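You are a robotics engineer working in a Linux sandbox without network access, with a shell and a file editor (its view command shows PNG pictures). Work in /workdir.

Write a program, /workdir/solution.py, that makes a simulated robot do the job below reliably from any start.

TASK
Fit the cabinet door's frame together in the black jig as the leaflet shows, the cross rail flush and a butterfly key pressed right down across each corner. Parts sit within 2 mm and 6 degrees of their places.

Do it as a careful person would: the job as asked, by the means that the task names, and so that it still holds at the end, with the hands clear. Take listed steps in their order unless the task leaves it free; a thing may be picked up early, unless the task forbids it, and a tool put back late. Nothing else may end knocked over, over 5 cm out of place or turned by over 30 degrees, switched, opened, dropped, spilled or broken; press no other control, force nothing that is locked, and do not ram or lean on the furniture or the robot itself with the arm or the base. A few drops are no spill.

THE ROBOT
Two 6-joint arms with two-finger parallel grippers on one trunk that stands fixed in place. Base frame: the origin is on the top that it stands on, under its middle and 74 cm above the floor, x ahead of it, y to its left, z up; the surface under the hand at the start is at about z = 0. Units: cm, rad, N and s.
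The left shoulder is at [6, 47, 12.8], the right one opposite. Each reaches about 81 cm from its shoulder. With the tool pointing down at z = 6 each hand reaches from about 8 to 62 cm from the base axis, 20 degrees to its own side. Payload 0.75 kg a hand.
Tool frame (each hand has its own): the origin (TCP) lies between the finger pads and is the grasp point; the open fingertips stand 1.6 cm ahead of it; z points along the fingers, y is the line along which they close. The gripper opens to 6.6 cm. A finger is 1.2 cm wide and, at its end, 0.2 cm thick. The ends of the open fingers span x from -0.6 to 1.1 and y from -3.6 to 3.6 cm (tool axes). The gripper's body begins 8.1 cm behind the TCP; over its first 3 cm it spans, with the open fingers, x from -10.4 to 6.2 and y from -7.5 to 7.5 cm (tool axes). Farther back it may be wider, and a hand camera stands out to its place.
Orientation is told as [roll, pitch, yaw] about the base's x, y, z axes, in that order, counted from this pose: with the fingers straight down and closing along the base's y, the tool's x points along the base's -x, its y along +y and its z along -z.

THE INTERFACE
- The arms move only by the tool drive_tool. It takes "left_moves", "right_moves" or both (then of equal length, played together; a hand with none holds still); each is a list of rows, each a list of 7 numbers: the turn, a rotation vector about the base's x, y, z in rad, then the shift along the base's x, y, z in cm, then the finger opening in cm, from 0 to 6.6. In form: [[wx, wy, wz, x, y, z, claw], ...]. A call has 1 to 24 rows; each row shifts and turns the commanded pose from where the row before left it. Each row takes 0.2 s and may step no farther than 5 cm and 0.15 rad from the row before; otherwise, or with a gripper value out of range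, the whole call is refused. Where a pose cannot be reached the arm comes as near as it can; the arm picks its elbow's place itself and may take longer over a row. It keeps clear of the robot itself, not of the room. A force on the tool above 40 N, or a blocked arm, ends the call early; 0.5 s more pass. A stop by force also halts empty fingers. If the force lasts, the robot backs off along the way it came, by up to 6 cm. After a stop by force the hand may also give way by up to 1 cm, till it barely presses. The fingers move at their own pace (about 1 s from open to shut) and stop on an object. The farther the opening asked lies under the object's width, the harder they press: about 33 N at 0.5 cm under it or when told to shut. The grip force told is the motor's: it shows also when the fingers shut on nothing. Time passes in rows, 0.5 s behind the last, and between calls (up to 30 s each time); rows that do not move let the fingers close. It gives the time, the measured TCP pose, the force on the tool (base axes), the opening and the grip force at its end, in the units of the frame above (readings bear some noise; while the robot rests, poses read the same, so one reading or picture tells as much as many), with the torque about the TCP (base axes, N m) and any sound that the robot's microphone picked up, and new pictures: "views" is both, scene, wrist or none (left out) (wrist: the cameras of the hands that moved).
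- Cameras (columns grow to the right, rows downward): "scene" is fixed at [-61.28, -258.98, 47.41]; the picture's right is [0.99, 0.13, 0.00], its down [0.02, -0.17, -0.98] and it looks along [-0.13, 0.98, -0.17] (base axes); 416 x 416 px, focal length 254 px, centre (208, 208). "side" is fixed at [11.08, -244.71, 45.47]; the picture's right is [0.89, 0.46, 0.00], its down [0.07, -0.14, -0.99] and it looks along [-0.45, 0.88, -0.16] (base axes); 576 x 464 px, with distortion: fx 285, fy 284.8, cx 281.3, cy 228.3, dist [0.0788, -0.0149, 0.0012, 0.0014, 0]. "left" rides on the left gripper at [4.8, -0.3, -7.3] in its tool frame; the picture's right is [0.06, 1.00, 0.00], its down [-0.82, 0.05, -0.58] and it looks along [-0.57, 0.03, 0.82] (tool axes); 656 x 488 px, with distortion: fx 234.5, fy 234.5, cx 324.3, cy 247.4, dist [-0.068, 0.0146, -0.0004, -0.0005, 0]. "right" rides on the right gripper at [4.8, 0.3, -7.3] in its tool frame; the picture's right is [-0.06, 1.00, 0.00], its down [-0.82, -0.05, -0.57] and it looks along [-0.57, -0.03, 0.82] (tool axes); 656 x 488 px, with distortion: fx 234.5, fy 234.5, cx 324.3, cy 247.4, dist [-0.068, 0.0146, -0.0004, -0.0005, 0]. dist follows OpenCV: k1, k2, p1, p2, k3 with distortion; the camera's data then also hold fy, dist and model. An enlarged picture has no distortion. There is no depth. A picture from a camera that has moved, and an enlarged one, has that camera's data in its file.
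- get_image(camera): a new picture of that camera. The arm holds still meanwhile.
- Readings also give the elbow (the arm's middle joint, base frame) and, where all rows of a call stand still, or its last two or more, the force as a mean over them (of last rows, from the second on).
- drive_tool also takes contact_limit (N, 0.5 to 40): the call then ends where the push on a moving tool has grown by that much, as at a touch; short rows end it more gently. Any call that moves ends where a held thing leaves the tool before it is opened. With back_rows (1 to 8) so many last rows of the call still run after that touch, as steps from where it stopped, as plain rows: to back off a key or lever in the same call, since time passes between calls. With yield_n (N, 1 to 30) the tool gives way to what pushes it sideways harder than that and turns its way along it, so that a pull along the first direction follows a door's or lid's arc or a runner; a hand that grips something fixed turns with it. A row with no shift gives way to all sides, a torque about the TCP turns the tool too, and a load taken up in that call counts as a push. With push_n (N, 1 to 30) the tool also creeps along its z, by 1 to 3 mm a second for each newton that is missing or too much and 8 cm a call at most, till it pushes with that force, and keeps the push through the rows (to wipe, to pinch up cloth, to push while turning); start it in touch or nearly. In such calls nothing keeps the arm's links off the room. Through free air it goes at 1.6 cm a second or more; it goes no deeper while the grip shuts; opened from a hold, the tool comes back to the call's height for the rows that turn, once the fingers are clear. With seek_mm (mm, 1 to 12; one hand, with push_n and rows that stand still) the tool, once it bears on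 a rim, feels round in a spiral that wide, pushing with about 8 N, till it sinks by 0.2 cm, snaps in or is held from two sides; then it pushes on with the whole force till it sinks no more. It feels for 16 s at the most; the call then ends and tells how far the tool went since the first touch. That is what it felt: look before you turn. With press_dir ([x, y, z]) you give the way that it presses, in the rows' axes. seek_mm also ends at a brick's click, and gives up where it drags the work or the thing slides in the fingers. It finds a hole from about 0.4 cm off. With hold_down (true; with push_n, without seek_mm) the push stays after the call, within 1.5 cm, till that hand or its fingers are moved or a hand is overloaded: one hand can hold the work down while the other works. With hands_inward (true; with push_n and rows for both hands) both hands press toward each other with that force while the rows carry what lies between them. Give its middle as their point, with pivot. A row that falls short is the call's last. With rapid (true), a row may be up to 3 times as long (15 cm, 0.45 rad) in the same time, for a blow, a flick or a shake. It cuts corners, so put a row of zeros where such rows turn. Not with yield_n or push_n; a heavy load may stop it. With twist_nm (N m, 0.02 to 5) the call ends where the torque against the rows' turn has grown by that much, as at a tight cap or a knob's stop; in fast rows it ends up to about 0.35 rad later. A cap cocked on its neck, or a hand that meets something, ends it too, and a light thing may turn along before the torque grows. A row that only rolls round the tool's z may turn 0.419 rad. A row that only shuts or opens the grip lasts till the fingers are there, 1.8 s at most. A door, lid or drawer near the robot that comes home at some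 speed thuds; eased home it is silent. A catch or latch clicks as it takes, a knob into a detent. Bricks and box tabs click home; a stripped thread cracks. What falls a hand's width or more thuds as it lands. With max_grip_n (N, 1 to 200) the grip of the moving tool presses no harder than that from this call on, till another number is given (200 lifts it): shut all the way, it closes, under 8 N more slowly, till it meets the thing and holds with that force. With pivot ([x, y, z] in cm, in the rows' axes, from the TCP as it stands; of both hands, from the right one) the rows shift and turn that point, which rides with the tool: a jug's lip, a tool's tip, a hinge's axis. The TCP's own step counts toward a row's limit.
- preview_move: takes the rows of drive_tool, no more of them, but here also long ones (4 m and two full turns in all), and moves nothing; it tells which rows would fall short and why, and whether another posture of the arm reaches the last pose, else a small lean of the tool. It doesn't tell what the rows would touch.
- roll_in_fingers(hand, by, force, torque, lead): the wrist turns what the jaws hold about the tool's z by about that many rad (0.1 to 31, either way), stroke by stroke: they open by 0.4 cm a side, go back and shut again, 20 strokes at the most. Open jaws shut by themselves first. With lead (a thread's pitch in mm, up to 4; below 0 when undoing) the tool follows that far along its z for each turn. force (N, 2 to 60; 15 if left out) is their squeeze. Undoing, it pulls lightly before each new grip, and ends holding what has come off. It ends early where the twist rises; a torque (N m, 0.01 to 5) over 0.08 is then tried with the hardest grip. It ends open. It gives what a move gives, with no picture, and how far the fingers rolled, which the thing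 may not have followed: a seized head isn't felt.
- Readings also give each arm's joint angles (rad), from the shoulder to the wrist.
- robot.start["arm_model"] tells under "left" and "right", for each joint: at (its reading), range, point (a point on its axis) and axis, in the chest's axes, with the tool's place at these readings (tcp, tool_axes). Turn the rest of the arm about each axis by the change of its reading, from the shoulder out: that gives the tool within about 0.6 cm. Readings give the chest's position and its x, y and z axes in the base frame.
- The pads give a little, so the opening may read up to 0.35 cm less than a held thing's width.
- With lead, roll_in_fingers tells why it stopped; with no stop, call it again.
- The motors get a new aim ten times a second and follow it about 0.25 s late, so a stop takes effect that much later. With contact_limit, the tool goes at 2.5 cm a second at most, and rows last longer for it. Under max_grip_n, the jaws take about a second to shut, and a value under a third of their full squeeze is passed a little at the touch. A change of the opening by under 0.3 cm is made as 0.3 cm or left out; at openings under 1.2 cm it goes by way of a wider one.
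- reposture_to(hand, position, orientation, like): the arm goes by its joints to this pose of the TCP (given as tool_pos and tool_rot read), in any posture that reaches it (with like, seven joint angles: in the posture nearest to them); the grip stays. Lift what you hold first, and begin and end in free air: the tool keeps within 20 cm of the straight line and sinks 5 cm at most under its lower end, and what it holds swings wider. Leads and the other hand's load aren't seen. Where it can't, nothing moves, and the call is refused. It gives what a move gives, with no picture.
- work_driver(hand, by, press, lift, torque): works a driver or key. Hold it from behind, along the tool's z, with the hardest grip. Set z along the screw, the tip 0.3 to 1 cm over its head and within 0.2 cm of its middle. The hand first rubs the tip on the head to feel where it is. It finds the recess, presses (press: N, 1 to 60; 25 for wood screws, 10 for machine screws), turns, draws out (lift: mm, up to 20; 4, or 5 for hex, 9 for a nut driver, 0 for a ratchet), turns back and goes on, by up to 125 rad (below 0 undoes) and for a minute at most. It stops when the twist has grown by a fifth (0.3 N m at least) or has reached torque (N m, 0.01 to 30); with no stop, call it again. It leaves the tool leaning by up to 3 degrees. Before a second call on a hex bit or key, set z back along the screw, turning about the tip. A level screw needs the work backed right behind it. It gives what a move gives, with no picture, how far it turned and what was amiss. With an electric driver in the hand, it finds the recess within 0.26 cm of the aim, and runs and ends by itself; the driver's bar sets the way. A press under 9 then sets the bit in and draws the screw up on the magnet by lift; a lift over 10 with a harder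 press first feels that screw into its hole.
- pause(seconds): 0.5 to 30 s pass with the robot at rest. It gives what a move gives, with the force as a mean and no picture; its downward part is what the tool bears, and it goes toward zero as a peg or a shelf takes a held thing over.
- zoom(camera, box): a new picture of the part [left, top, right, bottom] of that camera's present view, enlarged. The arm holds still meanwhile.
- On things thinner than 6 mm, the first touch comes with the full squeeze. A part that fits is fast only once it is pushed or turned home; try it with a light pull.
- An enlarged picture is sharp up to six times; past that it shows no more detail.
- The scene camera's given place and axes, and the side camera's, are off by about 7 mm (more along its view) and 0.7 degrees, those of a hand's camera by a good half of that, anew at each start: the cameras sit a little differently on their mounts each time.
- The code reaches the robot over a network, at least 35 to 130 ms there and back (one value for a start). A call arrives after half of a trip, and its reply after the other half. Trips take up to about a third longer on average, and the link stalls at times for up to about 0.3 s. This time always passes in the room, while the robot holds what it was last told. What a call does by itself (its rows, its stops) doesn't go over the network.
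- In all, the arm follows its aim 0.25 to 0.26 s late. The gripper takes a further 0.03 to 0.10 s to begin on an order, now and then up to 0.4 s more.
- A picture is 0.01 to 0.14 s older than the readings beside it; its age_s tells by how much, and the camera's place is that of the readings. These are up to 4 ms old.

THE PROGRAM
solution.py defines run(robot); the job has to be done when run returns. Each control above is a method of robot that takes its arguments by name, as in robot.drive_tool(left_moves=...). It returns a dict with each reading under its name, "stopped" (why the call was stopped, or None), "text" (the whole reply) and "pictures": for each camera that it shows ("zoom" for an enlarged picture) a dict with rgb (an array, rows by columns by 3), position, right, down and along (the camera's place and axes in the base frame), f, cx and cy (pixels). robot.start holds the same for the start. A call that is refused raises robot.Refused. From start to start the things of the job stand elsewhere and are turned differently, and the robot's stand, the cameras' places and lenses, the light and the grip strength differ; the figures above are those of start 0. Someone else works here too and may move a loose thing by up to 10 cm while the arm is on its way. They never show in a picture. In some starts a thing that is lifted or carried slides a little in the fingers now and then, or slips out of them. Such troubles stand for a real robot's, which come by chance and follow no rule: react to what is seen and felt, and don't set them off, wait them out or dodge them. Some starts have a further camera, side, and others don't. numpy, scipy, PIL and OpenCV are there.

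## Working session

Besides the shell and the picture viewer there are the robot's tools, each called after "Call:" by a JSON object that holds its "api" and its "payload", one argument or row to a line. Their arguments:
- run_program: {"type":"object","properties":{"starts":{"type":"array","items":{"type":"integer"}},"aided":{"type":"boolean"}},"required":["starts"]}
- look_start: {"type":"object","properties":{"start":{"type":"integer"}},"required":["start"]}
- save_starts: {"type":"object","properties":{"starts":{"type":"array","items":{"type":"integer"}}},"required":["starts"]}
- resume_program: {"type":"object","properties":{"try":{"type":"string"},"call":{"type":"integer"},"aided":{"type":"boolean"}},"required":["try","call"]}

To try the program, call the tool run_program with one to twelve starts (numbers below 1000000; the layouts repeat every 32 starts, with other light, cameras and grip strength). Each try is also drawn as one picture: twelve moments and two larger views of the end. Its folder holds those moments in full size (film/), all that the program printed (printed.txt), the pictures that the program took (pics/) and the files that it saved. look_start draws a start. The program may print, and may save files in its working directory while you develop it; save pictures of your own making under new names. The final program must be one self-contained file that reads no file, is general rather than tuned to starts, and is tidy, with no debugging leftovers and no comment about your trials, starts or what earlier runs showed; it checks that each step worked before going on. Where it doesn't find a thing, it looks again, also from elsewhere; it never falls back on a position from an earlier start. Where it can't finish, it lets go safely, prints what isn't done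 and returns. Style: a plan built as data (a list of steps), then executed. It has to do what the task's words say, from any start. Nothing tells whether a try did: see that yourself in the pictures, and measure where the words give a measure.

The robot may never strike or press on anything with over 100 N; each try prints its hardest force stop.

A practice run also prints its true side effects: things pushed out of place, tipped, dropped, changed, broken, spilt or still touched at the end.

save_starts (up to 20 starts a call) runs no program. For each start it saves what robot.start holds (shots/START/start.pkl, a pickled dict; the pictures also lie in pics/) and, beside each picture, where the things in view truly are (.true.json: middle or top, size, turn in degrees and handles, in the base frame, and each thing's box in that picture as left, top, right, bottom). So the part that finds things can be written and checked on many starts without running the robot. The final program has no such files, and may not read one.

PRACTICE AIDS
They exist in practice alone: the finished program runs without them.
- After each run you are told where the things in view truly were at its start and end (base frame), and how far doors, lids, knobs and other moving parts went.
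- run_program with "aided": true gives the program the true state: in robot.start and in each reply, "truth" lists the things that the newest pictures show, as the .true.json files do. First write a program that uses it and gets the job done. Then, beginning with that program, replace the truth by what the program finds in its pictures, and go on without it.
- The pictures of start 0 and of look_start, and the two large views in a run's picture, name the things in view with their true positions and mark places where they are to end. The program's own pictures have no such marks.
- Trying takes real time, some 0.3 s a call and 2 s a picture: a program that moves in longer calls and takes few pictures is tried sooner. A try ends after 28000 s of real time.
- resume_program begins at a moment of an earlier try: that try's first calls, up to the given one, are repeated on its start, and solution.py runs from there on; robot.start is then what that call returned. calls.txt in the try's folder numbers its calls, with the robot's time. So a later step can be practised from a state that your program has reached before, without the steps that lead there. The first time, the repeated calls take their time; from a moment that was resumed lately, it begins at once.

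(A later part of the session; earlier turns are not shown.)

View /workdir/tmp/a.png

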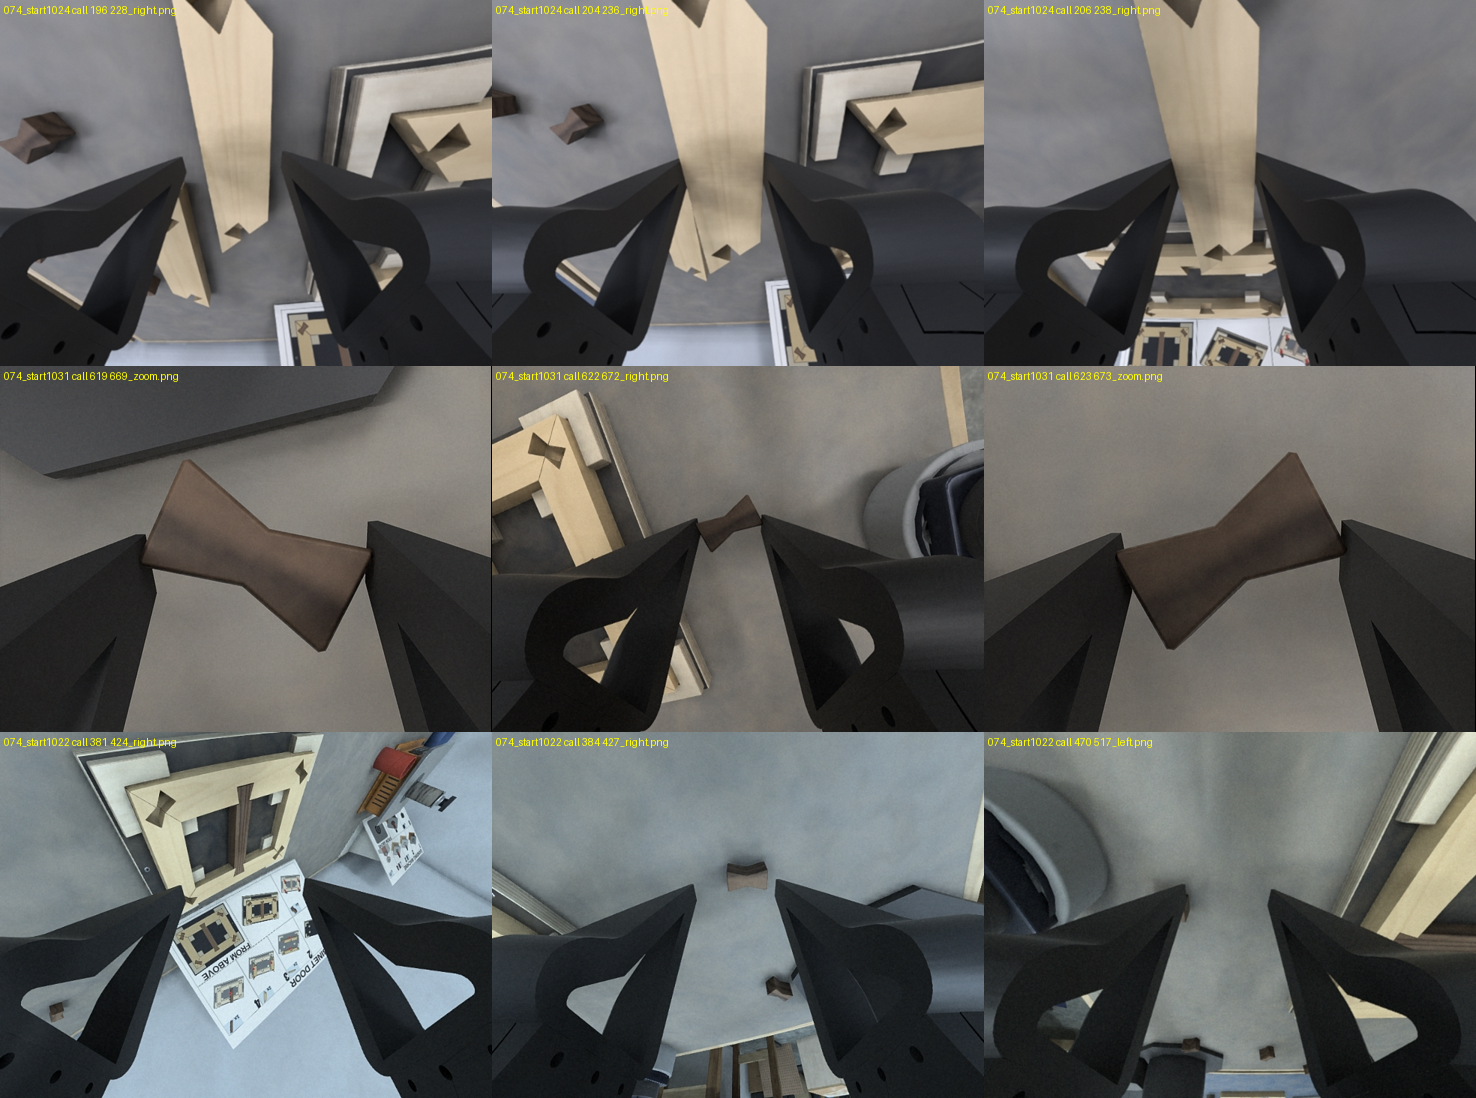

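Call:
{"api": "run_program", "payload": {
  "starts": [1034,1035,1036,1037,1038,1039,1040,1041,1042,1043,1044,1045]
}}

```text
start 1034: the program ran to its end; ended at 987 s after 688 calls; force stops 0; side effects: none; picture: runs/075_start1034/film.png
truly, at the start (base frame, cm): long maple rail middle [35.4, 19.6, 0.9], turned -5.0 degrees; long maple rail middle [50.1, 28.2, 0.9], turned 2.0 degrees; short maple side middle [25.4, -25.6, 0.9], turned 128.0 degrees; short maple side middle [50.9, -36.3, 0.9], turned -55.0 degrees; walnut cross rail middle [49.4, 43.2, 0.9], turned 138.0 degrees; walnut butterfly key middle [30.6, -38.6, 1.0], turned -128.0 degrees; walnut butterfly key middle [46.7, -23.4, 1.0], turned -60.0 degrees; cabinet door leaflet middle [61.4, 0.2, 13.3], turned -92.0 degrees; new sanding sleeve middle [31.0, 48.5, 3.8], turned -90.0 degrees
truly, at the end (base frame, cm): long maple rail middle [43.5, 0.0, 2.4], turned 90.0 degrees; long maple rail middle [28.5, 0.0, 2.4], turned -90.0 degrees; short maple side middle [36.0, 11.0, 2.4], turned -180.0 degrees; short maple side middle [35.9, -11.0, 2.4], turned 0.0 degrees; walnut cross rail middle [36.0, 0.0, 2.4], turned 0.0 degrees; walnut butterfly key middle [28.7, 10.8, 3.1], turned 45.0 degrees; walnut butterfly key middle [43.3, 10.9, 3.1], turned 135.0 degrees; walnut butterfly key middle [28.6, -10.8, 3.1], turned 135.0 degrees; walnut butterfly key middle [43.2, -10.8, 3.1], turned 44.0 degrees; spindle knob middle [38.0, 66.0, 18.7], turned -90.0 degrees; clamping washer middle [38.0, 66.0, 17.0], turned -90.0 degrees; worn sanding sleeve middle [38.0, 66.0, 12.4], turned -90.0 degrees; new sanding sleeve middle [31.0, 48.5, 3.8], turned -90.0 degrees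; cabinet door leaflet middle [61.4, 0.2, 13.3], turned -92.0 degrees; blue scrap tray middle [34.0, 88.5, 1.8], turned -90.0 degrees
The frame is fitted together.

start 1035: the program ran to its end; ended at 960 s after 675 calls; force stops 0; side effects: none; picture: runs/075_start1035/film.png
truly, at the start (base frame, cm): long maple rail middle [30.6, 14.2, 0.9], turned -2.0 degrees; long maple rail middle [35.1, 22.2, 0.9], turned -3.0 degrees; short maple side middle [40.3, -25.9, 0.9], turned 10.0 degrees; short maple side middle [10.0, -27.1, 0.9], turned 137.0 degrees; walnut cross rail middle [43.7, 37.4, 0.9], turned 113.0 degrees; walnut butterfly key middle [34.7, -36.7, 1.0], turned 55.0 degrees; walnut butterfly key middle [39.8, -35.0, 1.0], turned 46.0 degrees; walnut butterfly key middle [27.7, -36.5, 1.0], turned -71.0 degrees; walnut butterfly key middle [60.2, -35.3, 1.0], turned 44.0 degrees; cabinet door leaflet middle [62.0, -3.9, 13.3], turned -90.0 degrees; new sanding sleeve middle [31.0, 43.5, 3.8], turned -90.0 degrees
truly, at the end (base frame, cm): long maple rail middle [28.5, -4.9, 2.4], turned -90.0 degrees; long maple rail middle [43.5, -4.9, 2.4], turned 90.0 degrees; short maple side middle [35.9, -16.0, 2.4], turned 0.0 degrees; short maple side middle [36.0, 6.0, 2.4], turned 180.0 degrees; walnut cross rail middle [36.0, -5.0, 2.4], turned 180.0 degrees; walnut butterfly key middle [43.3, -15.8, 3.1], turned 45.0 degrees; walnut butterfly key middle [43.3, 5.9, 3.1], turned 135.0 degrees; walnut butterfly key middle [28.7, 5.9, 3.1], turned -135.0 degrees; walnut butterfly key middle [28.7, -15.8, 3.1], turned -46.0 degrees; worn sanding sleeve middle [38.0, 61.0, 12.4], turned -90.0 degrees; cabinet door leaflet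 middle [62.0, -3.9, 13.3], turned -90.0 degrees; blue scrap tray middle [34.0, 83.5, 1.8], turned -90.0 degrees; new sanding sleeve middle [31.0, 43.5, 3.8], turned -90.0 degrees
The frame is fitted together.

start 1036: the program ran to its end; ended at 932 s after 625 calls; force stops 0; side effects: none; picture: runs/075_start1036/film.png
truly, at the start (base frame, cm): long maple rail middle [17.7, 20.4, 0.9], turned -1.0 degrees; long maple rail middle [18.9, 26.4, 0.9], turned -1.0 degrees; short maple side middle [46.3, -32.5, 0.9], turned -69.0 degrees; short maple side middle [21.1, -20.9, 0.9], turned -6.0 degrees; walnut cross rail middle [31.5, 38.6, 0.9], turned 23.0 degrees; walnut butterfly key middle [29.6, -47.5, 1.0], turned -82.0 degrees; cabinet door leaflet middle [51.6, 1.1, 13.3], turned -88.0 degrees
truly, at the end (base frame, cm): long maple rail middle [18.5, 0.1, 2.4], turned -90.0 degrees; long maple rail middle [33.5, 0.1, 2.4], turned 90.0 degrees; short maple side middle [26.0, -11.0, 2.4], turned 0.0 degrees; short maple side middle [26.0, 11.0, 2.4], turned -180.0 degrees; walnut cross rail middle [26.0, 0.1, 2.4], turned 0.0 degrees; walnut butterfly key middle [18.7, 10.9, 3.1], turned 45.0 degrees; walnut butterfly key middle [33.3, 10.9, 3.1], turned 136.0 degrees; walnut butterfly key middle [33.3, -10.8, 3.1], turned -135.0 degrees; walnut butterfly key middle [18.7, -10.8, 3.1], turned 135.0 degrees; spindle knob middle [28.0, 66.0, 18.7], turned -90.0 degrees; clamping washer middle [28.0, 66.0, 17.0], turned -90.0 degrees; worn sanding sleeve middle [28.0, 66.0, 12.4], turned -90.0 degrees; new sanding sleeve middle [21.0, 48.5, 3.8], turned -90.0 degrees; cabinet door leaflet middle [51.6, 1.1, 13.3], turned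 -88.0 degrees; blue scrap tray middle [24.0, 88.5, 1.8], turned -90.0 degrees; sanding machine leaflet middle [52.4, 87.5, 13.3], turned -90.0 degrees
The frame is fitted together.

start 1037: the program ran to its end; ended at 919 s after 627 calls; force stops 0; side effects: none; picture: runs/075_start1037/film.png
truly, at the start (base frame, cm): long maple rail middle [27.7, 22.0, 0.9], turned -176.0 degrees; long maple rail middle [36.0, 32.0, 0.9], turned -12.0 degrees; short maple side middle [31.4, -41.1, 0.9], turned 42.0 degrees; short maple side middle [26.5, -28.1, 0.9], turned 179.0 degrees; walnut cross rail middle [38.2, 43.9, 0.9], turned 19.0 degrees; walnut butterfly key middle [20.5, -35.4, 1.0], turned 98.0 degrees; walnut butterfly key middle [25.2, -20.1, 1.0], turned 98.0 degrees; walnut butterfly key middle [31.2, -22.9, 1.0], turned -2.0 degrees; walnut butterfly key middle [52.1, -28.5, 1.0], turned 132.0 degrees; cabinet door leaflet middle [57.4, 0.0, 13.3], turned -90.0 degrees; new sanding sleeve middle [26.0, 48.5, 3.8], turned -90.0 degrees
truly, at the end (base frame, cm): long maple rail middle [23.5, 0.0, 2.4], turned -90.0 degrees; long maple rail middle [38.5, 0.0, 2.4], turned 90.0 degrees; short maple side middle [31.0, 11.0, 2.4], turned -180.0 degrees; short maple side middle [31.1, -11.0, 2.4], turned 0.0 degrees; walnut cross rail middle [31.0, 0.0, 2.4], turned 0.0 degrees; walnut butterfly key middle [38.4, -10.9, 3.1], turned -135.0 degrees; walnut butterfly key middle [38.3, 10.8, 3.1], turned -45.0 degrees; walnut butterfly key middle [23.7, 10.8, 3.1], turned -135.0 degrees; walnut butterfly key middle [23.8, -10.8, 3.1], turned 135.0 degrees; spindle knob middle [33.0, 66.0, 18.7], turned -90.0 degrees; worn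 sanding sleeve middle [33.0, 66.0, 12.4], turned -90.0 degrees; new sanding sleeve middle [26.0, 48.5, 3.8], turned -90.0 degrees; cabinet door leaflet middle [57.4, 0.0, 13.3], turned -90.0 degrees; blue scrap tray middle [29.0, 88.5, 1.8], turned -90.0 degrees; sanding machine leaflet middle [57.4, 87.5, 13.3], turned -90.0 degrees
The frame is fitted together.

start 1038: the program ran to its end; ended at 1243 s after 811 calls; force stops 0; side effects: none; picture: runs/075_start1038/film.png
truly, at the start (base frame, cm): long maple rail middle [37.3, 18.3, 0.9], turned 0.0 degrees; long maple rail middle [29.3, 24.2, 0.9], turned 179.0 degrees; short maple side middle [28.8, -30.0, 0.9], turned -83.0 degrees; short maple side middle [16.7, -19.8, 0.9], turned -63.0 degrees; walnut cross rail middle [29.1, 34.7, 0.9], turned 156.0 degrees; walnut butterfly key middle [21.9, -38.9, 1.0], turned 35.0 degrees; walnut butterfly key middle [39.0, -31.5, 1.0], turned -53.0 degrees; walnut butterfly key middle [62.1, -33.9, 1.0], turned 62.0 degrees; cabinet door leaflet middle [61.6, -6.5, 13.3], turned -88.0 degrees; new sanding sleeve middle [31.0, 43.5, 3.8], turned -90.0 degrees
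truly, at the end (base frame, cm): long maple rail middle [43.5, -4.9, 2.4], turned 90.0 degrees; long maple rail middle [28.5, -4.9, 2.4], turned -90.0 degrees; short maple side middle [36.0, 6.0, 2.4], turned -180.0 degrees; short maple side middle [36.0, -16.0, 2.4], turned 0.0 degrees; walnut cross rail middle [36.0, -4.9, 2.4], turned -180.0 degrees; walnut butterfly key middle [43.3, -15.8, 3.1], turned 46.0 degrees; walnut butterfly key middle [28.7, 5.9, 3.1], turned -136.0 degrees; walnut butterfly key middle [43.3, 5.9, 3.1], turned -45.0 degrees; walnut butterfly key middle [28.7, -15.8, 3.1], turned -46.0 degrees; worn sanding sleeve middle [38.0, 61.0, 12.4], turned -90.0 degrees; cabinet door leaflet middle [61.6, -6.5, 13.3], turned -88.0 degrees; blue scrap tray middle [34.0, 83.5, 1.8], turned -90.0 degrees; new sanding sleeve middle [31.0, 43.5, 3.8], turned -90.0 degrees
Setback in 'fit the left side': the right arm was stopped (stopped in row 6 (right hand): the held thing left the tool; the commanded pose is now the measured one)
The frame is fitted together.

start 1039: the program ran to its end; ended at 1156 s after 734 calls; force stops 0; side effects: none; picture: runs/075_start1039/film.png
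truly, at the start (base frame, cm): long maple rail middle [30.3, 23.4, 0.9], turned 1.0 degrees; long maple rail middle [27.2, 31.5, 0.9], turned 1.0 degrees; short maple side middle [31.8, -22.1, 0.9], turned 6.0 degrees; short maple side middle [37.3, -31.7, 0.9], turned -179.0 degrees; walnut cross rail middle [39.4, 42.6, 0.9], turned 148.0 degrees; walnut butterfly key middle [30.0, -45.9, 1.0], turned -102.0 degrees; walnut butterfly key middle [28.3, -40.2, 1.0], turned 142.0 degrees; cabinet door leaflet middle [57.4, 0.0, 13.3], turned -90.0 degrees
truly, at the end (base frame, cm): long maple rail middle [23.5, 0.1, 2.4], turned -90.0 degrees; long maple rail middle [38.5, 0.0, 2.4], turned 90.0 degrees; short maple side middle [31.1, -11.0, 2.4], turned 0.0 degrees; short maple side middle [31.0, 11.0, 2.4], turned 180.0 degrees; walnut cross rail middle [31.0, 0.0, 2.4], turned 0.0 degrees; walnut butterfly key middle [38.3, -10.8, 3.1], turned -134.0 degrees; walnut butterfly key middle [23.7, -10.7, 3.1], turned 135.0 degrees; walnut butterfly key middle [23.7, 10.9, 3.1], turned -135.0 degrees; walnut butterfly key middle [38.3, 10.8, 3.1], turned 136.0 degrees; worn sanding sleeve middle [33.0, 66.0, 12.4], turned -90.0 degrees; new sanding sleeve middle [26.0, 48.5, 3.8], turned -90.0 degrees; cabinet door leaflet middle [57.4, 0.0, 13.3], turned -90.0 degrees; blue scrap tray middle [29.0, 88.5, 1.8], turned -90.0 degrees; sanding machine leaflet middle [57.4, 87.5, 13.3], turned -90.0 degrees
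Setback in 'fit the near rail': the left arm was stopped (stopped in row 6 (left hand): the held thing left the tool; the commanded pose is now the measured one)
The frame is fitted together.

start 1040: the program ran to its end; ended at 1104 s after 702 calls; force stops 0; side effects: none; picture: runs/075_start1040/film.png
truly, at the start (base frame, cm): long maple rail middle [30.5, 20.4, 0.9], turned 0.0 degrees; long maple rail middle [27.0, 27.1, 0.9], turned 2.0 degrees; short maple side middle [13.9, -7.2, 0.9], turned -83.0 degrees; short maple side middle [3.2, -27.5, 0.9], turned -23.0 degrees; walnut cross rail middle [26.7, 41.4, 0.9], turned -171.0 degrees; walnut butterfly key middle [37.1, -25.3, 1.0], turned -66.0 degrees; walnut butterfly key middle [42.0, -32.9, 1.0], turned -44.0 degrees; walnut butterfly key middle [37.0, -41.0, 1.0], turned -162.0 degrees; cabinet door leaflet middle [55.8, -5.0, 13.3], turned -92.0 degrees; new sanding sleeve middle [26.0, 48.5, 3.8], turned -90.0 degrees
truly, at the end (base frame, cm): long maple rail middle [38.5, 0.1, 2.4], turned 90.0 degrees; long maple rail middle [23.5, 0.0, 2.4], turned -90.0 degrees; short maple side middle [30.9, 11.0, 2.4], turned 180.0 degrees; short maple side middle [30.9, -11.0, 2.4], turned 0.0 degrees; walnut cross rail middle [31.0, 0.0, 2.4], turned 0.0 degrees; walnut butterfly key middle [23.7, -10.8, 3.1], turned -46.0 degrees; walnut butterfly key middle [38.2, -10.8, 3.1], turned 45.0 degrees; walnut butterfly key middle [38.3, 10.9, 3.1], turned 136.0 degrees; walnut butterfly key middle [23.7, 10.8, 3.1], turned 46.0 degrees; spindle knob middle [33.0, 66.0, 18.7], turned -90.0 degrees; clamping washer middle [33.0, 66.0, 17.0], turned -90.0 degrees; worn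 sanding sleeve middle [33.0, 66.0, 12.4], turned -90.0 degrees; new sanding sleeve middle [26.0, 48.5, 3.8], turned -90.0 degrees; cabinet door leaflet middle [55.8, -5.0, 13.3], turned -92.0 degrees; blue scrap tray middle [29.0, 88.5, 1.8], turned -90.0 degrees
Setback in 'fit the right side': the right arm was stopped (stopped in row 6 (right hand): the held thing left the tool; the commanded pose is now the measured one)
The frame is fitted together.

start 1041: the program ran to its end; ended at 1023 s after 663 calls; force stops 0; side effects: none; picture: runs/075_start1041/film.png
truly, at the start (base frame, cm): long maple rail middle [34.5, 15.5, 0.9], turned -1.0 degrees; long maple rail middle [35.7, 26.0, 0.9], turned -10.0 degrees; short maple side middle [38.1, -26.5, 0.9], turned -2.0 degrees; short maple side middle [37.0, -32.9, 0.9], turned 2.0 degrees; walnut cross rail middle [42.4, 40.1, 0.9], turned 98.0 degrees; walnut butterfly key middle [19.9, -45.3, 1.0], turned -15.0 degrees; walnut butterfly key middle [33.3, -39.5, 1.0], turned 38.0 degrees; walnut butterfly key middle [49.9, -35.2, 1.0], turned -57.0 degrees; cabinet door leaflet middle [61.5, -2.9, 13.3], turned -89.0 degrees; new sanding sleeve middle [31.0, 43.5, 3.8], turned -90.0 degrees
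truly, at the end (base frame, cm): long maple rail middle [43.5, -5.0, 2.4], turned 90.0 degrees; long maple rail middle [28.5, -5.0, 2.4], turned -90.0 degrees; short maple side middle [36.0, -16.0, 2.4], turned 0.0 degrees; short maple side middle [36.0, 6.0, 2.4], turned -180.0 degrees; walnut cross rail middle [36.0, -5.0, 2.4], turned -180.0 degrees; walnut butterfly key middle [43.3, 5.8, 3.1], turned 135.0 degrees; walnut butterfly key middle [28.7, -15.8, 3.1], turned 135.0 degrees; walnut butterfly key middle [28.6, 5.8, 3.1], turned 45.0 degrees; walnut butterfly key middle [43.3, -15.8, 3.1], turned 46.0 degrees; worn sanding sleeve middle [38.0, 61.0, 12.4], turned -90.0 degrees; cabinet door leaflet middle [61.5, -2.9, 13.3], turned -89.0 degrees; new sanding sleeve middle [31.0, 43.5, 3.8], turned -90.0 degrees; blue scrap tray middle [34.0, 83.5, 1.8], turned -90.0 degrees
The frame is fitted together.

start 1042: the program ran to its end; ended at 958 s after 644 calls; force stops 0; side effects: none; picture: runs/075_start1042/film.png
truly, at the start (base frame, cm): long maple rail middle [33.5, 20.7, 0.9], turned 8.0 degrees; long maple rail middle [35.3, 31.2, 0.9], turned 0.0 degrees; short maple side middle [13.3, -7.7, 0.9], turned 96.0 degrees; short maple side middle [30.1, -21.7, 0.9], turned 162.0 degrees; walnut cross rail middle [35.4, 40.9, 0.9], turned 12.0 degrees; walnut butterfly key middle [21.7, -41.7, 1.0], turned -31.0 degrees; walnut butterfly key middle [19.0, -37.0, 1.0], turned -109.0 degrees; walnut butterfly key middle [30.1, -39.5, 1.0], turned -109.0 degrees; walnut butterfly key middle [55.1, -25.9, 1.0], turned -23.0 degrees; cabinet door leaflet middle [61.8, -0.3, 13.3], turned -89.0 degrees; new sanding sleeve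 middle [31.0, 48.5, 3.8], turned -90.0 degrees
truly, at the end (base frame, cm): long maple rail middle [28.5, 0.0, 2.4], turned -90.0 degrees; long maple rail middle [43.5, 0.0, 2.4], turned 90.0 degrees; short maple side middle [35.9, 11.0, 2.4], turned -180.0 degrees; short maple side middle [36.0, -11.0, 2.4], turned 0.0 degrees; walnut cross rail middle [36.0, 0.0, 2.4], turned -180.0 degrees; walnut butterfly key middle [28.7, 10.8, 3.1], turned 45.0 degrees; walnut butterfly key middle [43.3, -10.8, 3.1], turned -135.0 degrees; walnut butterfly key middle [43.3, 10.8, 3.1], turned 136.0 degrees; walnut butterfly key middle [28.7, -10.9, 3.1], turned 135.0 degrees; worn sanding sleeve middle [38.0, 66.0, 12.4], turned -90.0 degrees; new sanding sleeve middle [31.0, 48.5, 3.8], turned -90.0 degrees; cabinet door leaflet middle [61.8, -0.3, 13.3], turned -89.0 degrees; blue scrap tray middle [34.0, 88.5, 1.8], turned -90.0 degrees
The frame is fitted together.

start 1043: the program ran to its end; ended at 1001 s after 671 calls; force stops 0; side effects: none; picture: runs/075_start1043/film.png
truly, at the start (base frame, cm): long maple rail middle [36.5, 10.2, 0.9], turned -9.0 degrees; long maple rail middle [53.4, 21.1, 0.9], turned 179.0 degrees; short maple side middle [16.2, -22.9, 0.9], turned 101.0 degrees; short maple side middle [39.9, -33.2, 0.9], turned -33.0 degrees; walnut cross rail middle [25.5, 28.1, 0.9], turned 3.0 degrees; walnut butterfly key middle [23.8, -42.2, 1.0], turned -91.0 degrees; walnut butterfly key middle [34.1, -56.8, 1.0], turned 129.0 degrees; walnut butterfly key middle [52.8, -37.7, 1.0], turned 7.0 degrees; cabinet door leaflet middle [62.4, -10.0, 13.3], turned -90.0 degrees; new sanding sleeve middle [31.0,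 38.5, 3.8], turned -90.0 degrees
truly, at the end (base frame, cm): long maple rail middle [43.5, -9.9, 2.4], turned 90.0 degrees; long maple rail middle [28.5, -10.0, 2.4], turned -90.0 degrees; short maple side middle [36.0, -21.0, 2.4], turned 0.0 degrees; short maple side middle [36.0, 1.0, 2.4], turned -180.0 degrees; walnut cross rail middle [36.0, -10.0, 2.4], turned 0.0 degrees; walnut butterfly key middle [43.3, -20.8, 3.1], turned -133.0 degrees; walnut butterfly key middle [28.7, -20.9, 3.1], turned -45.0 degrees; walnut butterfly key middle [28.7, 0.8, 3.1], turned -135.0 degrees; walnut butterfly key middle [43.3, 0.9, 3.1], turned -45.0 degrees; worn sanding sleeve middle [38.0, 56.0, 12.4], turned -90.0 degrees; cabinet door leaflet middle [62.4, -10.0, 13.3], turned -90.0 degrees; blue scrap tray middle [34.0, 78.5, 1.8], turned -90.0 degrees; new sanding sleeve middle [31.0, 38.5, 3.8], turned -90.0 degrees
Setback in 'fit the near rail': the left arm was stopped (stopped in row 2 (left hand): the held thing left the tool; the commanded pose is now the measured one)
The frame is fitted together.

start 1044: the program ran to its end; ended at 941 s after 622 calls; force stops 0; side effects: none; picture: runs/075_start1044/film.png
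truly, at the start (base frame, cm): long maple rail middle [30.2, 7.6, 0.9], turned 4.0 degrees; long maple rail middle [37.5, 16.7, 0.9], turned -1.0 degrees; short maple side middle [22.8, -61.6, 0.9], turned -159.0 degrees; short maple side middle [23.3, -38.0, 0.9], turned 136.0 degrees; walnut cross rail middle [45.0, 26.4, 0.9], turned 22.0 degrees; walnut butterfly key middle [24.7, -50.2, 1.0], turned -115.0 degrees; walnut butterfly key middle [45.9, -43.6, 1.0], turned 102.0 degrees; walnut butterfly key middle [52.2, -52.9, 1.0], turned -114.0 degrees; walnut butterfly key middle [46.9, -48.8, 1.0], turned 27.0 degrees; spindle knob middle [38.0, 51.0, 18.7], turned -90.0 degrees; clamping washer middle [38.0, 51.0, 17.0], turned -90.0 degrees; worn sanding sleeve middle [38.0, 51.0, 12.4], turned -90.0 degrees; new sanding sleeve middle [31.0, 33.5, 3.8], turned -90.0 degrees; cabinet door leaflet middle [59.9, -19.0, 13.3], turned -90.0 degrees; blue scrap tray middle [34.0, 73.5, 1.8], turned -90.0 degrees; sanding machine leaflet middle [62.3, 72.5, 13.3], turned -90.0 degrees
truly, at the end (base frame, cm): long maple rail middle [28.5, -15.0, 2.4], turned -90.0 degrees; long maple rail middle [43.5, -15.0, 2.4], turned 90.0 degrees; short maple side middle [36.1, -26.0, 2.4], turned 0.0 degrees; short maple side middle [36.0, -4.0, 2.4], turned -180.0 degrees; walnut cross rail middle [36.0, -15.0, 2.4], turned -180.0 degrees; walnut butterfly key middle [28.7, -4.2, 3.1], turned 45.0 degrees; walnut butterfly key middle [28.7, -25.8, 3.1], turned 135.0 degrees; walnut butterfly key middle [43.3, -25.8, 3.1], turned 45.0 degrees; walnut butterfly key middle [43.4, -4.2, 3.1], turned -45.0 degrees; spindle knob middle [38.0, 51.0, 18.7], turned -90.0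 degrees; worn sanding sleeve middle [38.0, 51.0, 12.4], turned -90.0 degrees; cabinet door leaflet middle [59.9, -19.0, 13.3], turned -90.0 degrees; blue scrap tray middle [34.0, 73.5, 1.8], turned -90.0 degrees; new sanding sleeve middle [31.0, 33.5, 3.8], turned -90.0 degrees; sanding machine leaflet middle [62.3, 72.5, 13.3], turned -90.0 degrees
The frame is fitted together.

start 1045: the program ran to its end; ended at 1032 s after 681 calls; force stops 0; side effects: none; picture: runs/075_start1045/film.png
truly, at the start (base frame, cm): long maple rail middle [28.1, 21.1, 0.9], turned -6.0 degrees; long maple rail middle [31.5, 29.5, 0.9], turned 0.0 degrees; short maple side middle [51.8, -34.0, 0.9], turned 69.0 degrees; short maple side middle [29.7, -28.4, 0.9], turned -169.0 degrees; walnut cross rail middle [22.9, 37.5, 0.9], turned -155.0 degrees; walnut butterfly key middle [32.7, -37.5, 1.0], turned -100.0 degrees; walnut butterfly key middle [43.5, -34.5, 1.0], turned 177.0 degrees; cabinet door leaflet middle [57.4, 0.0, 13.3], turned -90.0 degrees
truly, at the end (base frame, cm): long maple rail middle [23.5, 0.1, 2.4], turned -90.0 degrees; long maple rail middle [38.5, 0.0, 2.4], turned 90.0 degrees; short maple side middle [31.0, -11.0, 2.4], turned 0.0 degrees; short maple side middle [31.0, 11.0, 2.4], turned -180.0 degrees; walnut cross rail middle [31.0, 0.0, 2.4], turned -180.0 degrees; walnut butterfly key middle [23.7, -10.8, 3.1], turned -46.0 degrees; walnut butterfly key middle [38.3, -10.8, 3.1], turned -135.0 degrees; walnut butterfly key middle [23.7, 10.8, 3.1], turned 45.0 degrees; walnut butterfly key middle [38.3, 10.8, 3.1], turned -44.0 degrees; spindle knob middle [33.0, 66.0, 18.7], turned -90.0 degrees; clamping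 washer middle [33.0, 66.0, 17.0], turned -90.0 degrees; worn sanding sleeve middle [33.0, 66.0, 12.4], turned -90.0 degrees; new sanding sleeve middle [26.0, 48.5, 3.8], turned -90.0 degrees; cabinet door leaflet middle [57.4, 0.0, 13.3], turned -90.0 degrees; sanding machine leaflet middle [57.4, 87.5, 13.3], turned -90.0 degrees
Setback in 'fit the far left key': the butterfly key is no longer where it was
The frame is fitted together.
```

Call:
{"api": "run_program", "payload": {
  "starts": [1046,1047,1048,1049,1050,1051,1052,1053]
}}

```text
start 1046: the program ran to its end; ended at 760 s after 539 calls; force stops 0; side effects: none; picture: runs/076_start1046/film.png
truly, at the start (base frame, cm): long maple rail middle [17.2, 15.9, 0.9], turned 8.0 degrees; long maple rail middle [25.9, 23.8, 0.9], turned -2.0 degrees; short maple side middle [26.4, -50.0, 0.9], turned 179.0 degrees; short maple side middle [6.1, -21.5, 0.9], turned 133.0 degrees; walnut cross rail middle [38.8, 36.4, 0.9], turned 146.0 degrees; walnut butterfly key middle [27.3, -27.9, 1.0], turned -128.0 degrees; walnut butterfly key middle [25.2, -35.9, 1.0], turned -121.0 degrees; walnut butterfly key middle [41.6, -36.6, 1.0], turned 11.0 degrees; walnut butterfly key middle [33.3, -29.0, 1.0], turned -9.0 degrees; cabinet door leaflet middle [51.3, -4.1, 13.3], turned -89.0 degrees
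truly, at the end (base frame, cm): long maple rail middle [33.5, -5.0, 2.4], turned 90.0 degrees; long maple rail middle [18.5, -5.0, 2.4], turned -90.0 degrees; short maple side middle [26.0, -16.0, 2.4], turned 0.0 degrees; short maple side middle [26.0, 6.0, 2.4], turned -180.0 degrees; walnut cross rail middle [26.0, -5.0, 2.4], turned -180.0 degrees; walnut butterfly key middle [33.3, -15.8, 3.1], turned -135.0 degrees; walnut butterfly key middle [18.7, 5.7, 3.1], turned -135.0 degrees; walnut butterfly key middle [33.3, 5.8, 3.1], turned 135.0 degrees; walnut butterfly key middle [18.7, -15.9, 3.1], turned -44.0 degrees; spindle knob middle [28.0, 61.0, 18.7], turned -90.0 degrees; clamping washer middle [28.0, 61.0, 17.0], turned -90.0 degrees; worn sanding sleeve middle [28.0, 61.0, 12.4], turned -90.0 degrees; cabinet door leaflet middle [51.3, -4.1, 13.3], turned -89.0 degrees; blue scrap tray middle [24.0, 83.5, 1.8], turned -90.0 degrees; new sanding sleeve middle [21.0, 43.5, 3.8], turned -90.0 degrees; sanding machine leaflet middle [52.4, 82.5, 13.3], turned -90.0 degrees
The frame is fitted together.

start 1047: the program ran to its end; ended at 1092 s after 717 calls; force stops 0; side effects: none; picture: runs/076_start1047/film.png
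truly, at the start (base frame, cm): long maple rail middle [30.6, 21.0, 0.9], turned -1.0 degrees; long maple rail middle [31.5, 29.5, 0.9], turned 0.0 degrees; short maple side middle [52.1, -33.1, 0.9], turned 88.0 degrees; short maple side middle [19.9, -27.3, 0.9], turned 45.0 degrees; walnut cross rail middle [34.0, 44.7, 0.9], turned -107.0 degrees; walnut butterfly key middle [28.0, -41.6, 1.0], turned -41.0 degrees; walnut butterfly key middle [40.9, -28.3, 1.0], turned -59.0 degrees; walnut butterfly key middle [37.8, -39.7, 1.0], turned 18.0 degrees; cabinet door leaflet middle [56.7, 1.5, 13.3], turned -89.0 degrees
truly, at the end (base frame, cm): long maple rail middle [38.5, 0.0, 2.4], turned 90.0 degrees; long maple rail middle [23.5, 0.0, 2.4], turned -90.0 degrees; short maple side middle [31.1, -11.0, 2.4], turned 0.0 degrees; short maple side middle [31.0, 11.0, 2.4], turned -180.0 degrees; walnut cross rail middle [31.0, 0.0, 2.4], turned -180.0 degrees; walnut butterfly key middle [23.7, -10.8, 3.1], turned 135.0 degrees; walnut butterfly key middle [38.3, 10.8, 3.1], turned 135.0 degrees; walnut butterfly key middle [38.3, -10.9, 3.1], turned -135.0 degrees; walnut butterfly key middle [23.8, 10.9, 3.1], turned -135.0 degrees; spindle knob middle [33.0, 66.0, 18.7], turned -90.0 degrees; clamping washer middle [33.0, 66.0, 17.0], turned -90.0 degrees; worn sanding sleeve middle [33.0, 66.0, 12.4], turned -90.0 degrees; new sanding sleeve middle [26.0, 48.5, 3.8], turned -90.0 degrees; cabinet door leaflet middle [56.7, 1.5, 13.3], turned -89.0 degrees; blue scrap tray middle [29.0, 88.5, 1.8], turned -90.0 degrees; sanding machine leaflet middle [57.4, 87.5, 13.3], turned -90.0 degrees
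Setback in 'fit the near left key': the butterfly key is no longer where it was
The frame is fitted together.

start 1048: the program ran to its end; ended at 945 s after 650 calls; force stops 0; side effects: none; picture: runs/076_start1048/film.png
truly, at the start (base frame, cm): long maple rail middle [26.1, 21.7, 0.9], turned 7.0 degrees; long maple rail middle [45.0, 31.4, 0.9], turned 169.0 degrees; short maple side middle [57.5, -38.0, 0.9], turned 62.0 degrees; short maple side middle [26.4, -22.4, 0.9], turned -172.0 degrees; walnut cross rail middle [44.4, 41.4, 0.9], turned -167.0 degrees; walnut butterfly key middle [23.2, -31.3, 1.0], turned -88.0 degrees; walnut butterfly key middle [26.2, -46.7, 1.0], turned 36.0 degrees; walnut butterfly key middle [29.6, -31.4, 1.0], turned 84.0 degrees; walnut butterfly key middle [46.8, -31.7, 1.0], turned -116.0 degrees; cabinet door leaflet middle [61.9, 0.7, 13.3], turned -91.0 degrees
truly, at the end (base frame, cm): long maple rail middle [43.5, 0.1, 2.4], turned 90.0 degrees; long maple rail middle [28.5, 0.0, 2.4], turned -90.0 degrees; short maple side middle [35.9, -11.0, 2.4], turned 0.0 degrees; short maple side middle [35.9, 11.0, 2.4], turned -180.0 degrees; walnut cross rail middle [36.0, 0.0, 2.4], turned 0.0 degrees; walnut butterfly key middle [28.7, 10.8, 3.1], turned -135.0 degrees; walnut butterfly key middle [43.2, -10.8, 3.1], turned 45.0 degrees; walnut butterfly key middle [43.3, 10.9, 3.1], turned -44.0 degrees; walnut butterfly key middle [28.6, -10.8, 3.1], turned 135.0 degrees; spindle knob middle [38.0, 66.0, 18.7], turned -90.0 degrees; clamping washer middle [38.0, 66.0, 17.0], turned -90.0 degrees; worn sanding sleeve middle [38.0, 66.0, 12.4], turned -90.0 degrees; new sanding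 sleeve middle [31.0, 48.5, 3.8], turned -90.0 degrees; cabinet door leaflet middle [61.9, 0.7, 13.3], turned -91.0 degrees; blue scrap tray middle [34.0, 88.5, 1.8], turned -90.0 degrees
The frame is fitted together.

start 1049: the program ran to its end; ended at 1133 s after 744 calls; force stops 0; side effects: none; picture: runs/076_start1049/film.png
truly, at the start (base frame, cm): long maple rail middle [35.5, 18.1, 0.9], turned 3.0 degrees; long maple rail middle [35.4, 25.2, 0.9], turned -1.0 degrees; short maple side middle [13.6, -28.1, 0.9], turned 155.0 degrees; short maple side middle [43.0, -44.5, 0.9], turned -92.0 degrees; walnut cross rail middle [38.0, 36.3, 0.9], turned -3.0 degrees; walnut butterfly key middle [26.0, -40.6, 1.0], turned 168.0 degrees; walnut butterfly key middle [36.0, -32.2, 1.0], turned 167.0 degrees; walnut butterfly key middle [30.1, -36.1, 1.0], turned -59.0 degrees; walnut butterfly key middle [53.1, -32.7, 1.0], turned 47.0 degrees; cabinet door leaflet middle [62.1, -1.3, 13.3], turned -92.0 degrees; new sanding sleeve middle [31.0, 43.5, 3.8], turned -90.0 degrees
truly, at the end (base frame, cm): long maple rail middle [28.5, -4.9, 2.4], turned -90.0 degrees; long maple rail middle [43.5, -4.9, 2.4], turned 90.0 degrees; short maple side middle [36.1, -16.0, 2.4], turned 0.0 degrees; short maple side middle [36.0, 6.0, 2.4], turned -180.0 degrees; walnut cross rail middle [36.0, -4.9, 2.4], turned 0.0 degrees; walnut butterfly key middle [43.3, 5.9, 3.1], turned 137.0 degrees; walnut butterfly key middle [28.6, 5.8, 3.1], turned -135.0 degrees; walnut butterfly key middle [28.7, -15.8, 3.1], turned -45.0 degrees; walnut butterfly key middle [43.3, -15.8, 3.1], turned 46.0 degrees; worn sanding sleeve middle [38.0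, 61.0, 12.4], turned -90.0 degrees; cabinet door leaflet middle [62.1, -1.3, 13.3], turned -92.0 degrees; blue scrap tray middle [34.0, 83.5, 1.8], turned -90.0 degrees; new sanding sleeve middle [31.0, 43.5, 3.8], turned -90.0 degrees
Setback in 'fit the left side': the right arm was stopped (stopped in row 12 (right hand): the held thing left the tool; the commanded pose is now the measured one)
The frame is fitted together.

start 1050: the program ran to its end; ended at 1178 s after 751 calls; force stops 0; side effects: none; picture: runs/076_start1050/film.png
truly, at the start (base frame, cm): long maple rail middle [31.6, 20.5, 0.9], turned -7.0 degrees; long maple rail middle [36.5, 28.6, 0.9], turned 3.0 degrees; short maple side middle [23.1, -26.3, 0.9], turned -24.0 degrees; short maple side middle [34.2, -45.9, 0.9], turned -162.0 degrees; walnut cross rail middle [40.8, 40.4, 0.9], turned -71.0 degrees; walnut butterfly key middle [35.5, -32.0, 1.0], turned -69.0 degrees; walnut butterfly key middle [41.3, -26.1, 1.0], turned 28.0 degrees; walnut butterfly key middle [47.8, -29.8, 1.0], turned 94.0 degrees; cabinet door leaflet middle [57.2, -3.5, 13.3], turned -90.0 degrees
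truly, at the end (base frame, cm): long maple rail middle [23.5, 0.0, 2.4], turned -90.0 degrees; long maple rail middle [38.5, 0.1, 2.4], turned 90.0 degrees; short maple side middle [30.9, 11.0, 2.4], turned -180.0 degrees; short maple side middle [31.0, -11.0, 2.4], turned 0.0 degrees; walnut cross rail middle [31.0, 0.0, 2.4], turned -180.0 degrees; walnut butterfly key middle [23.7, -10.8, 3.1], turned 135.0 degrees; walnut butterfly key middle [23.6, 10.8, 3.1], turned -135.0 degrees; walnut butterfly key middle [38.3, 10.8, 3.1], turned -43.0 degrees; walnut butterfly key middle [38.3, -10.7, 3.1], turned 45.0 degrees; spindle knob middle [33.0, 66.0, 18.7], turned -90.0 degrees; worn sanding sleeve middle [33.0, 66.0, 12.4], turned -90.0 degrees; new sanding sleeve middle [26.0, 48.5, 3.8], turned -90.0 degrees; cabinet door leaflet middle [57.2, -3.5, 13.3], turned -90.0 degrees; blue scrap tray middle [29.0, 88.5, 1.8], turned -90.0 degrees; sanding machine leaflet middle [57.4, 87.5, 13.3], turned -90.0 degrees
Setback in 'fit the far rail': the long rail is no longer where it was
Setback in 'fit the cross rail': the cross rail is no longer where it was
The frame is fitted together.

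start 1051: the program ran to its end; ended at 933 s after 646 calls; force stops 0; side effects: none; picture: runs/076_start1051/film.png
truly, at the start (base frame, cm): long maple rail middle [24.9, 18.7, 0.9], turned 2.0 degrees; long maple rail middle [30.1, 28.2, 0.9], turned 1.0 degrees; short maple side middle [16.1, 3.3, 0.9], turned -82.0 degrees; short maple side middle [20.9, -18.3, 0.9], turned -19.0 degrees; walnut cross rail middle [51.8, 37.1, 0.9], turned 15.0 degrees; walnut butterfly key middle [25.2, -28.3, 1.0], turned -1.0 degrees; walnut butterfly key middle [39.1, -32.9, 1.0], turned 111.0 degrees; cabinet door leaflet middle [61.2, -1.8, 13.3], turned -89.0 degrees; new sanding sleeve middle [31.0, 48.5, 3.8], turned -90.0 degrees
truly, at the end (base frame, cm): long maple rail middle [43.5, 0.1, 2.4], turned 90.0 degrees; long maple rail middle [28.5, 0.0, 2.4], turned -90.0 degrees; short maple side middle [36.0, 11.0, 2.4], turned -180.0 degrees; short maple side middle [36.0, -11.0, 2.4], turned 0.0 degrees; walnut cross rail middle [36.0, 0.0, 2.4], turned -180.0 degrees; walnut butterfly key middle [28.7, -10.8, 3.1], turned -45.0 degrees; walnut butterfly key middle [43.3, 10.9, 3.1], turned 137.0 degrees; walnut butterfly key middle [43.3, -10.8, 3.1], turned -135.0 degrees; walnut butterfly key middle [28.7, 10.8, 3.1], turned -135.0 degrees; spindle knob middle [38.0, 66.0, 18.7], turned -90.0 degrees; clamping washer middle [38.0, 66.0, 17.0], turned -90.0 degrees; worn sanding sleeve middle [38.0, 66.0, 12.4], turned -90.0 degrees; new sanding sleeve middle [31.0, 48.5, 3.8], turned -90.0 degrees; cabinet door leaflet middle [61.2, -1.8, 13.3], turned -89.0 degrees; blue scrap tray middle [34.0, 88.5, 1.8], turned -90.0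 degrees
Setback in 'fit the near right key': the butterfly key is no longer where it was
The frame is fitted together.

start 1052: the program ran to its end; ended at 1074 s after 725 calls; force stops 0; side effects: none; picture: runs/076_start1052/film.png
truly, at the start (base frame, cm): long maple rail middle [35.7, 21.0, 0.9], turned -10.0 degrees; long maple rail middle [38.3, 31.1, 0.9], turned -2.0 degrees; short maple side middle [21.0, -19.8, 0.9], turned 16.0 degrees; short maple side middle [40.2, -28.7, 0.9], turned -179.0 degrees; walnut cross rail middle [46.7, 45.0, 0.9], turned 94.0 degrees; walnut butterfly key middle [17.7, -36.2, 1.0], turned -114.0 degrees; walnut butterfly key middle [23.9, -35.4, 1.0], turned 176.0 degrees; walnut butterfly key middle [37.9, -47.4, 1.0], turned 50.0 degrees; cabinet door leaflet middle [61.8, -1.7, 13.3], turned -92.0 degrees
truly, at the end (base frame, cm): long maple rail middle [28.5, -0.1, 2.4], turned -90.0 degrees; long maple rail middle [43.5, 0.1, 2.4], turned 90.0 degrees; short maple side middle [35.9, 11.0, 2.4], turned -180.0 degrees; short maple side middle [36.1, -11.0, 2.4], turned 0.0 degrees; walnut cross rail middle [36.0, 0.0, 2.4], turned 1.0 degrees; walnut butterfly key middle [43.3, 10.9, 3.1], turned -43.0 degrees; walnut butterfly key middle [28.7, -10.8, 3.1], turned -44.0 degrees; walnut butterfly key middle [28.7, 10.8, 3.1], turned 46.0 degrees; walnut butterfly key middle [43.4, -10.8, 3.1], turned -132.0 degrees; spindle knob middle [38.0, 66.0, 18.7], turned -90.0 degrees; clamping washer middle [38.0, 66.0, 17.0], turned -90.0 degrees; worn sanding sleeve middle [38.0, 66.0, 12.4], turned -90.0 degrees; new sanding sleeve middle [31.0, 48.5, 3.8], turned -90.0 degrees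; cabinet door leaflet middle [61.8, -1.7, 13.3], turned -92.0 degrees; blue scrap tray middle [34.0, 88.5, 1.8], turned -90.0 degrees
Setback in 'fit the near left key': the butterfly key is no longer where it was
The frame is fitted together.

start 1053: the program ran to its end; ended at 927 s after 643 calls; force stops 0; side effects: none; picture: runs/076_start1053/film.png
truly, at the start (base frame, cm): long maple rail middle [27.6, 21.5, 0.9], turned -11.0 degrees; long maple rail middle [29.4, 33.5, 0.9], turned -1.0 degrees; short maple side middle [27.1, -20.7, 0.9], turned 12.0 degrees; short maple side middle [32.6, -31.3, 0.9], turned -3.0 degrees; walnut cross rail middle [38.3, 42.8, 0.9], turned 28.0 degrees; walnut butterfly key middle [5.7, -25.6, 1.0], turned -38.0 degrees; walnut butterfly key middle [24.6, -43.5, 1.0], turned -35.0 degrees; walnut butterfly key middle [23.2, -37.2, 1.0], turned -66.0 degrees; walnut butterfly key middle [39.8, -39.5, 1.0], turned 53.0 degrees; cabinet door leaflet middle [56.2, 9.0, 13.3], turned -91.0 degrees
truly, at the end (base frame, cm): long maple rail middle [38.5, 0.1, 2.4], turned 90.0 degrees; long maple rail middle [23.5, 0.0, 2.4], turned -90.0 degrees; short maple side middle [31.0, 11.0, 2.4], turned -180.0 degrees; short maple side middle [31.0, -11.0, 2.4], turned 0.0 degrees; walnut cross rail middle [31.0, 0.1, 2.4], turned 1.0 degrees; walnut butterfly key middle [38.3, -10.8, 3.1], turned -134.0 degrees; walnut butterfly key middle [23.7, 10.8, 3.1], turned -134.0 degrees; walnut butterfly key middle [23.7, -10.9, 3.1], turned 135.0 degrees; walnut butterfly key middle [38.3, 10.9, 3.1], turned -45.0 degrees; worn sanding sleeve middle [33.0, 66.0, 12.4], turned -90.0 degrees; new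 sanding sleeve middle [26.0, 48.5, 3.8], turned -90.0 degrees; cabinet door leaflet middle [56.2, 9.0, 13.3], turned -91.0 degrees; blue scrap tray middle [29.0, 88.5, 1.8], turned -90.0 degrees; sanding machine leaflet middle [57.4, 87.5, 13.3], turned -90.0 degrees
The frame is fitted together.
```

```bash
cd /workdir && md5sum solution.py tmp/final_074.py runs/076_start1053/solution.py; for p in "left the tool" "shifted in" "no longer where" "something is under" "not in its place" "Not done" "fitted together"; do echo "$p: $(grep -l "$p" runs/07[456]_start*/printed.txt | wc -l) tries, $(cat runs/07[456]_start*/printed.txt | grep -c "$p") times"; done; cat runs/07[456]_start*/printed.txt | grep -c Setback; for d in $(ls -d runs/* ); do [ -f $d/solution.py ] && case $d in runs/00*) echo -n "$d ";; esac; done; echo
```

```text
d84170c4345d2eabd2f68faa0a2ef1d3  solution.py
d84170c4345d2eabd2f68faa0a2ef1d3  tmp/final_074.py
d84170c4345d2eabd2f68faa0a2ef1d3  runs/076_start1053/solution.py
left the tool: 6 tries, 7 times
shifted in: 1 tries, 1 times
no longer where: 11 tries, 14 times
something is under: 1 tries, 1 times
not in its place: 1 tries, 1 times
Not done: 0 tries, 0 times
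fitted together: 32 tries, 32 times
24
runs/003_start0 runs/004_start0 runs/005_start0 runs/006_start0 runs/007_start0 runs/008_start0 runs/009_start0 runs/009_start2 
```

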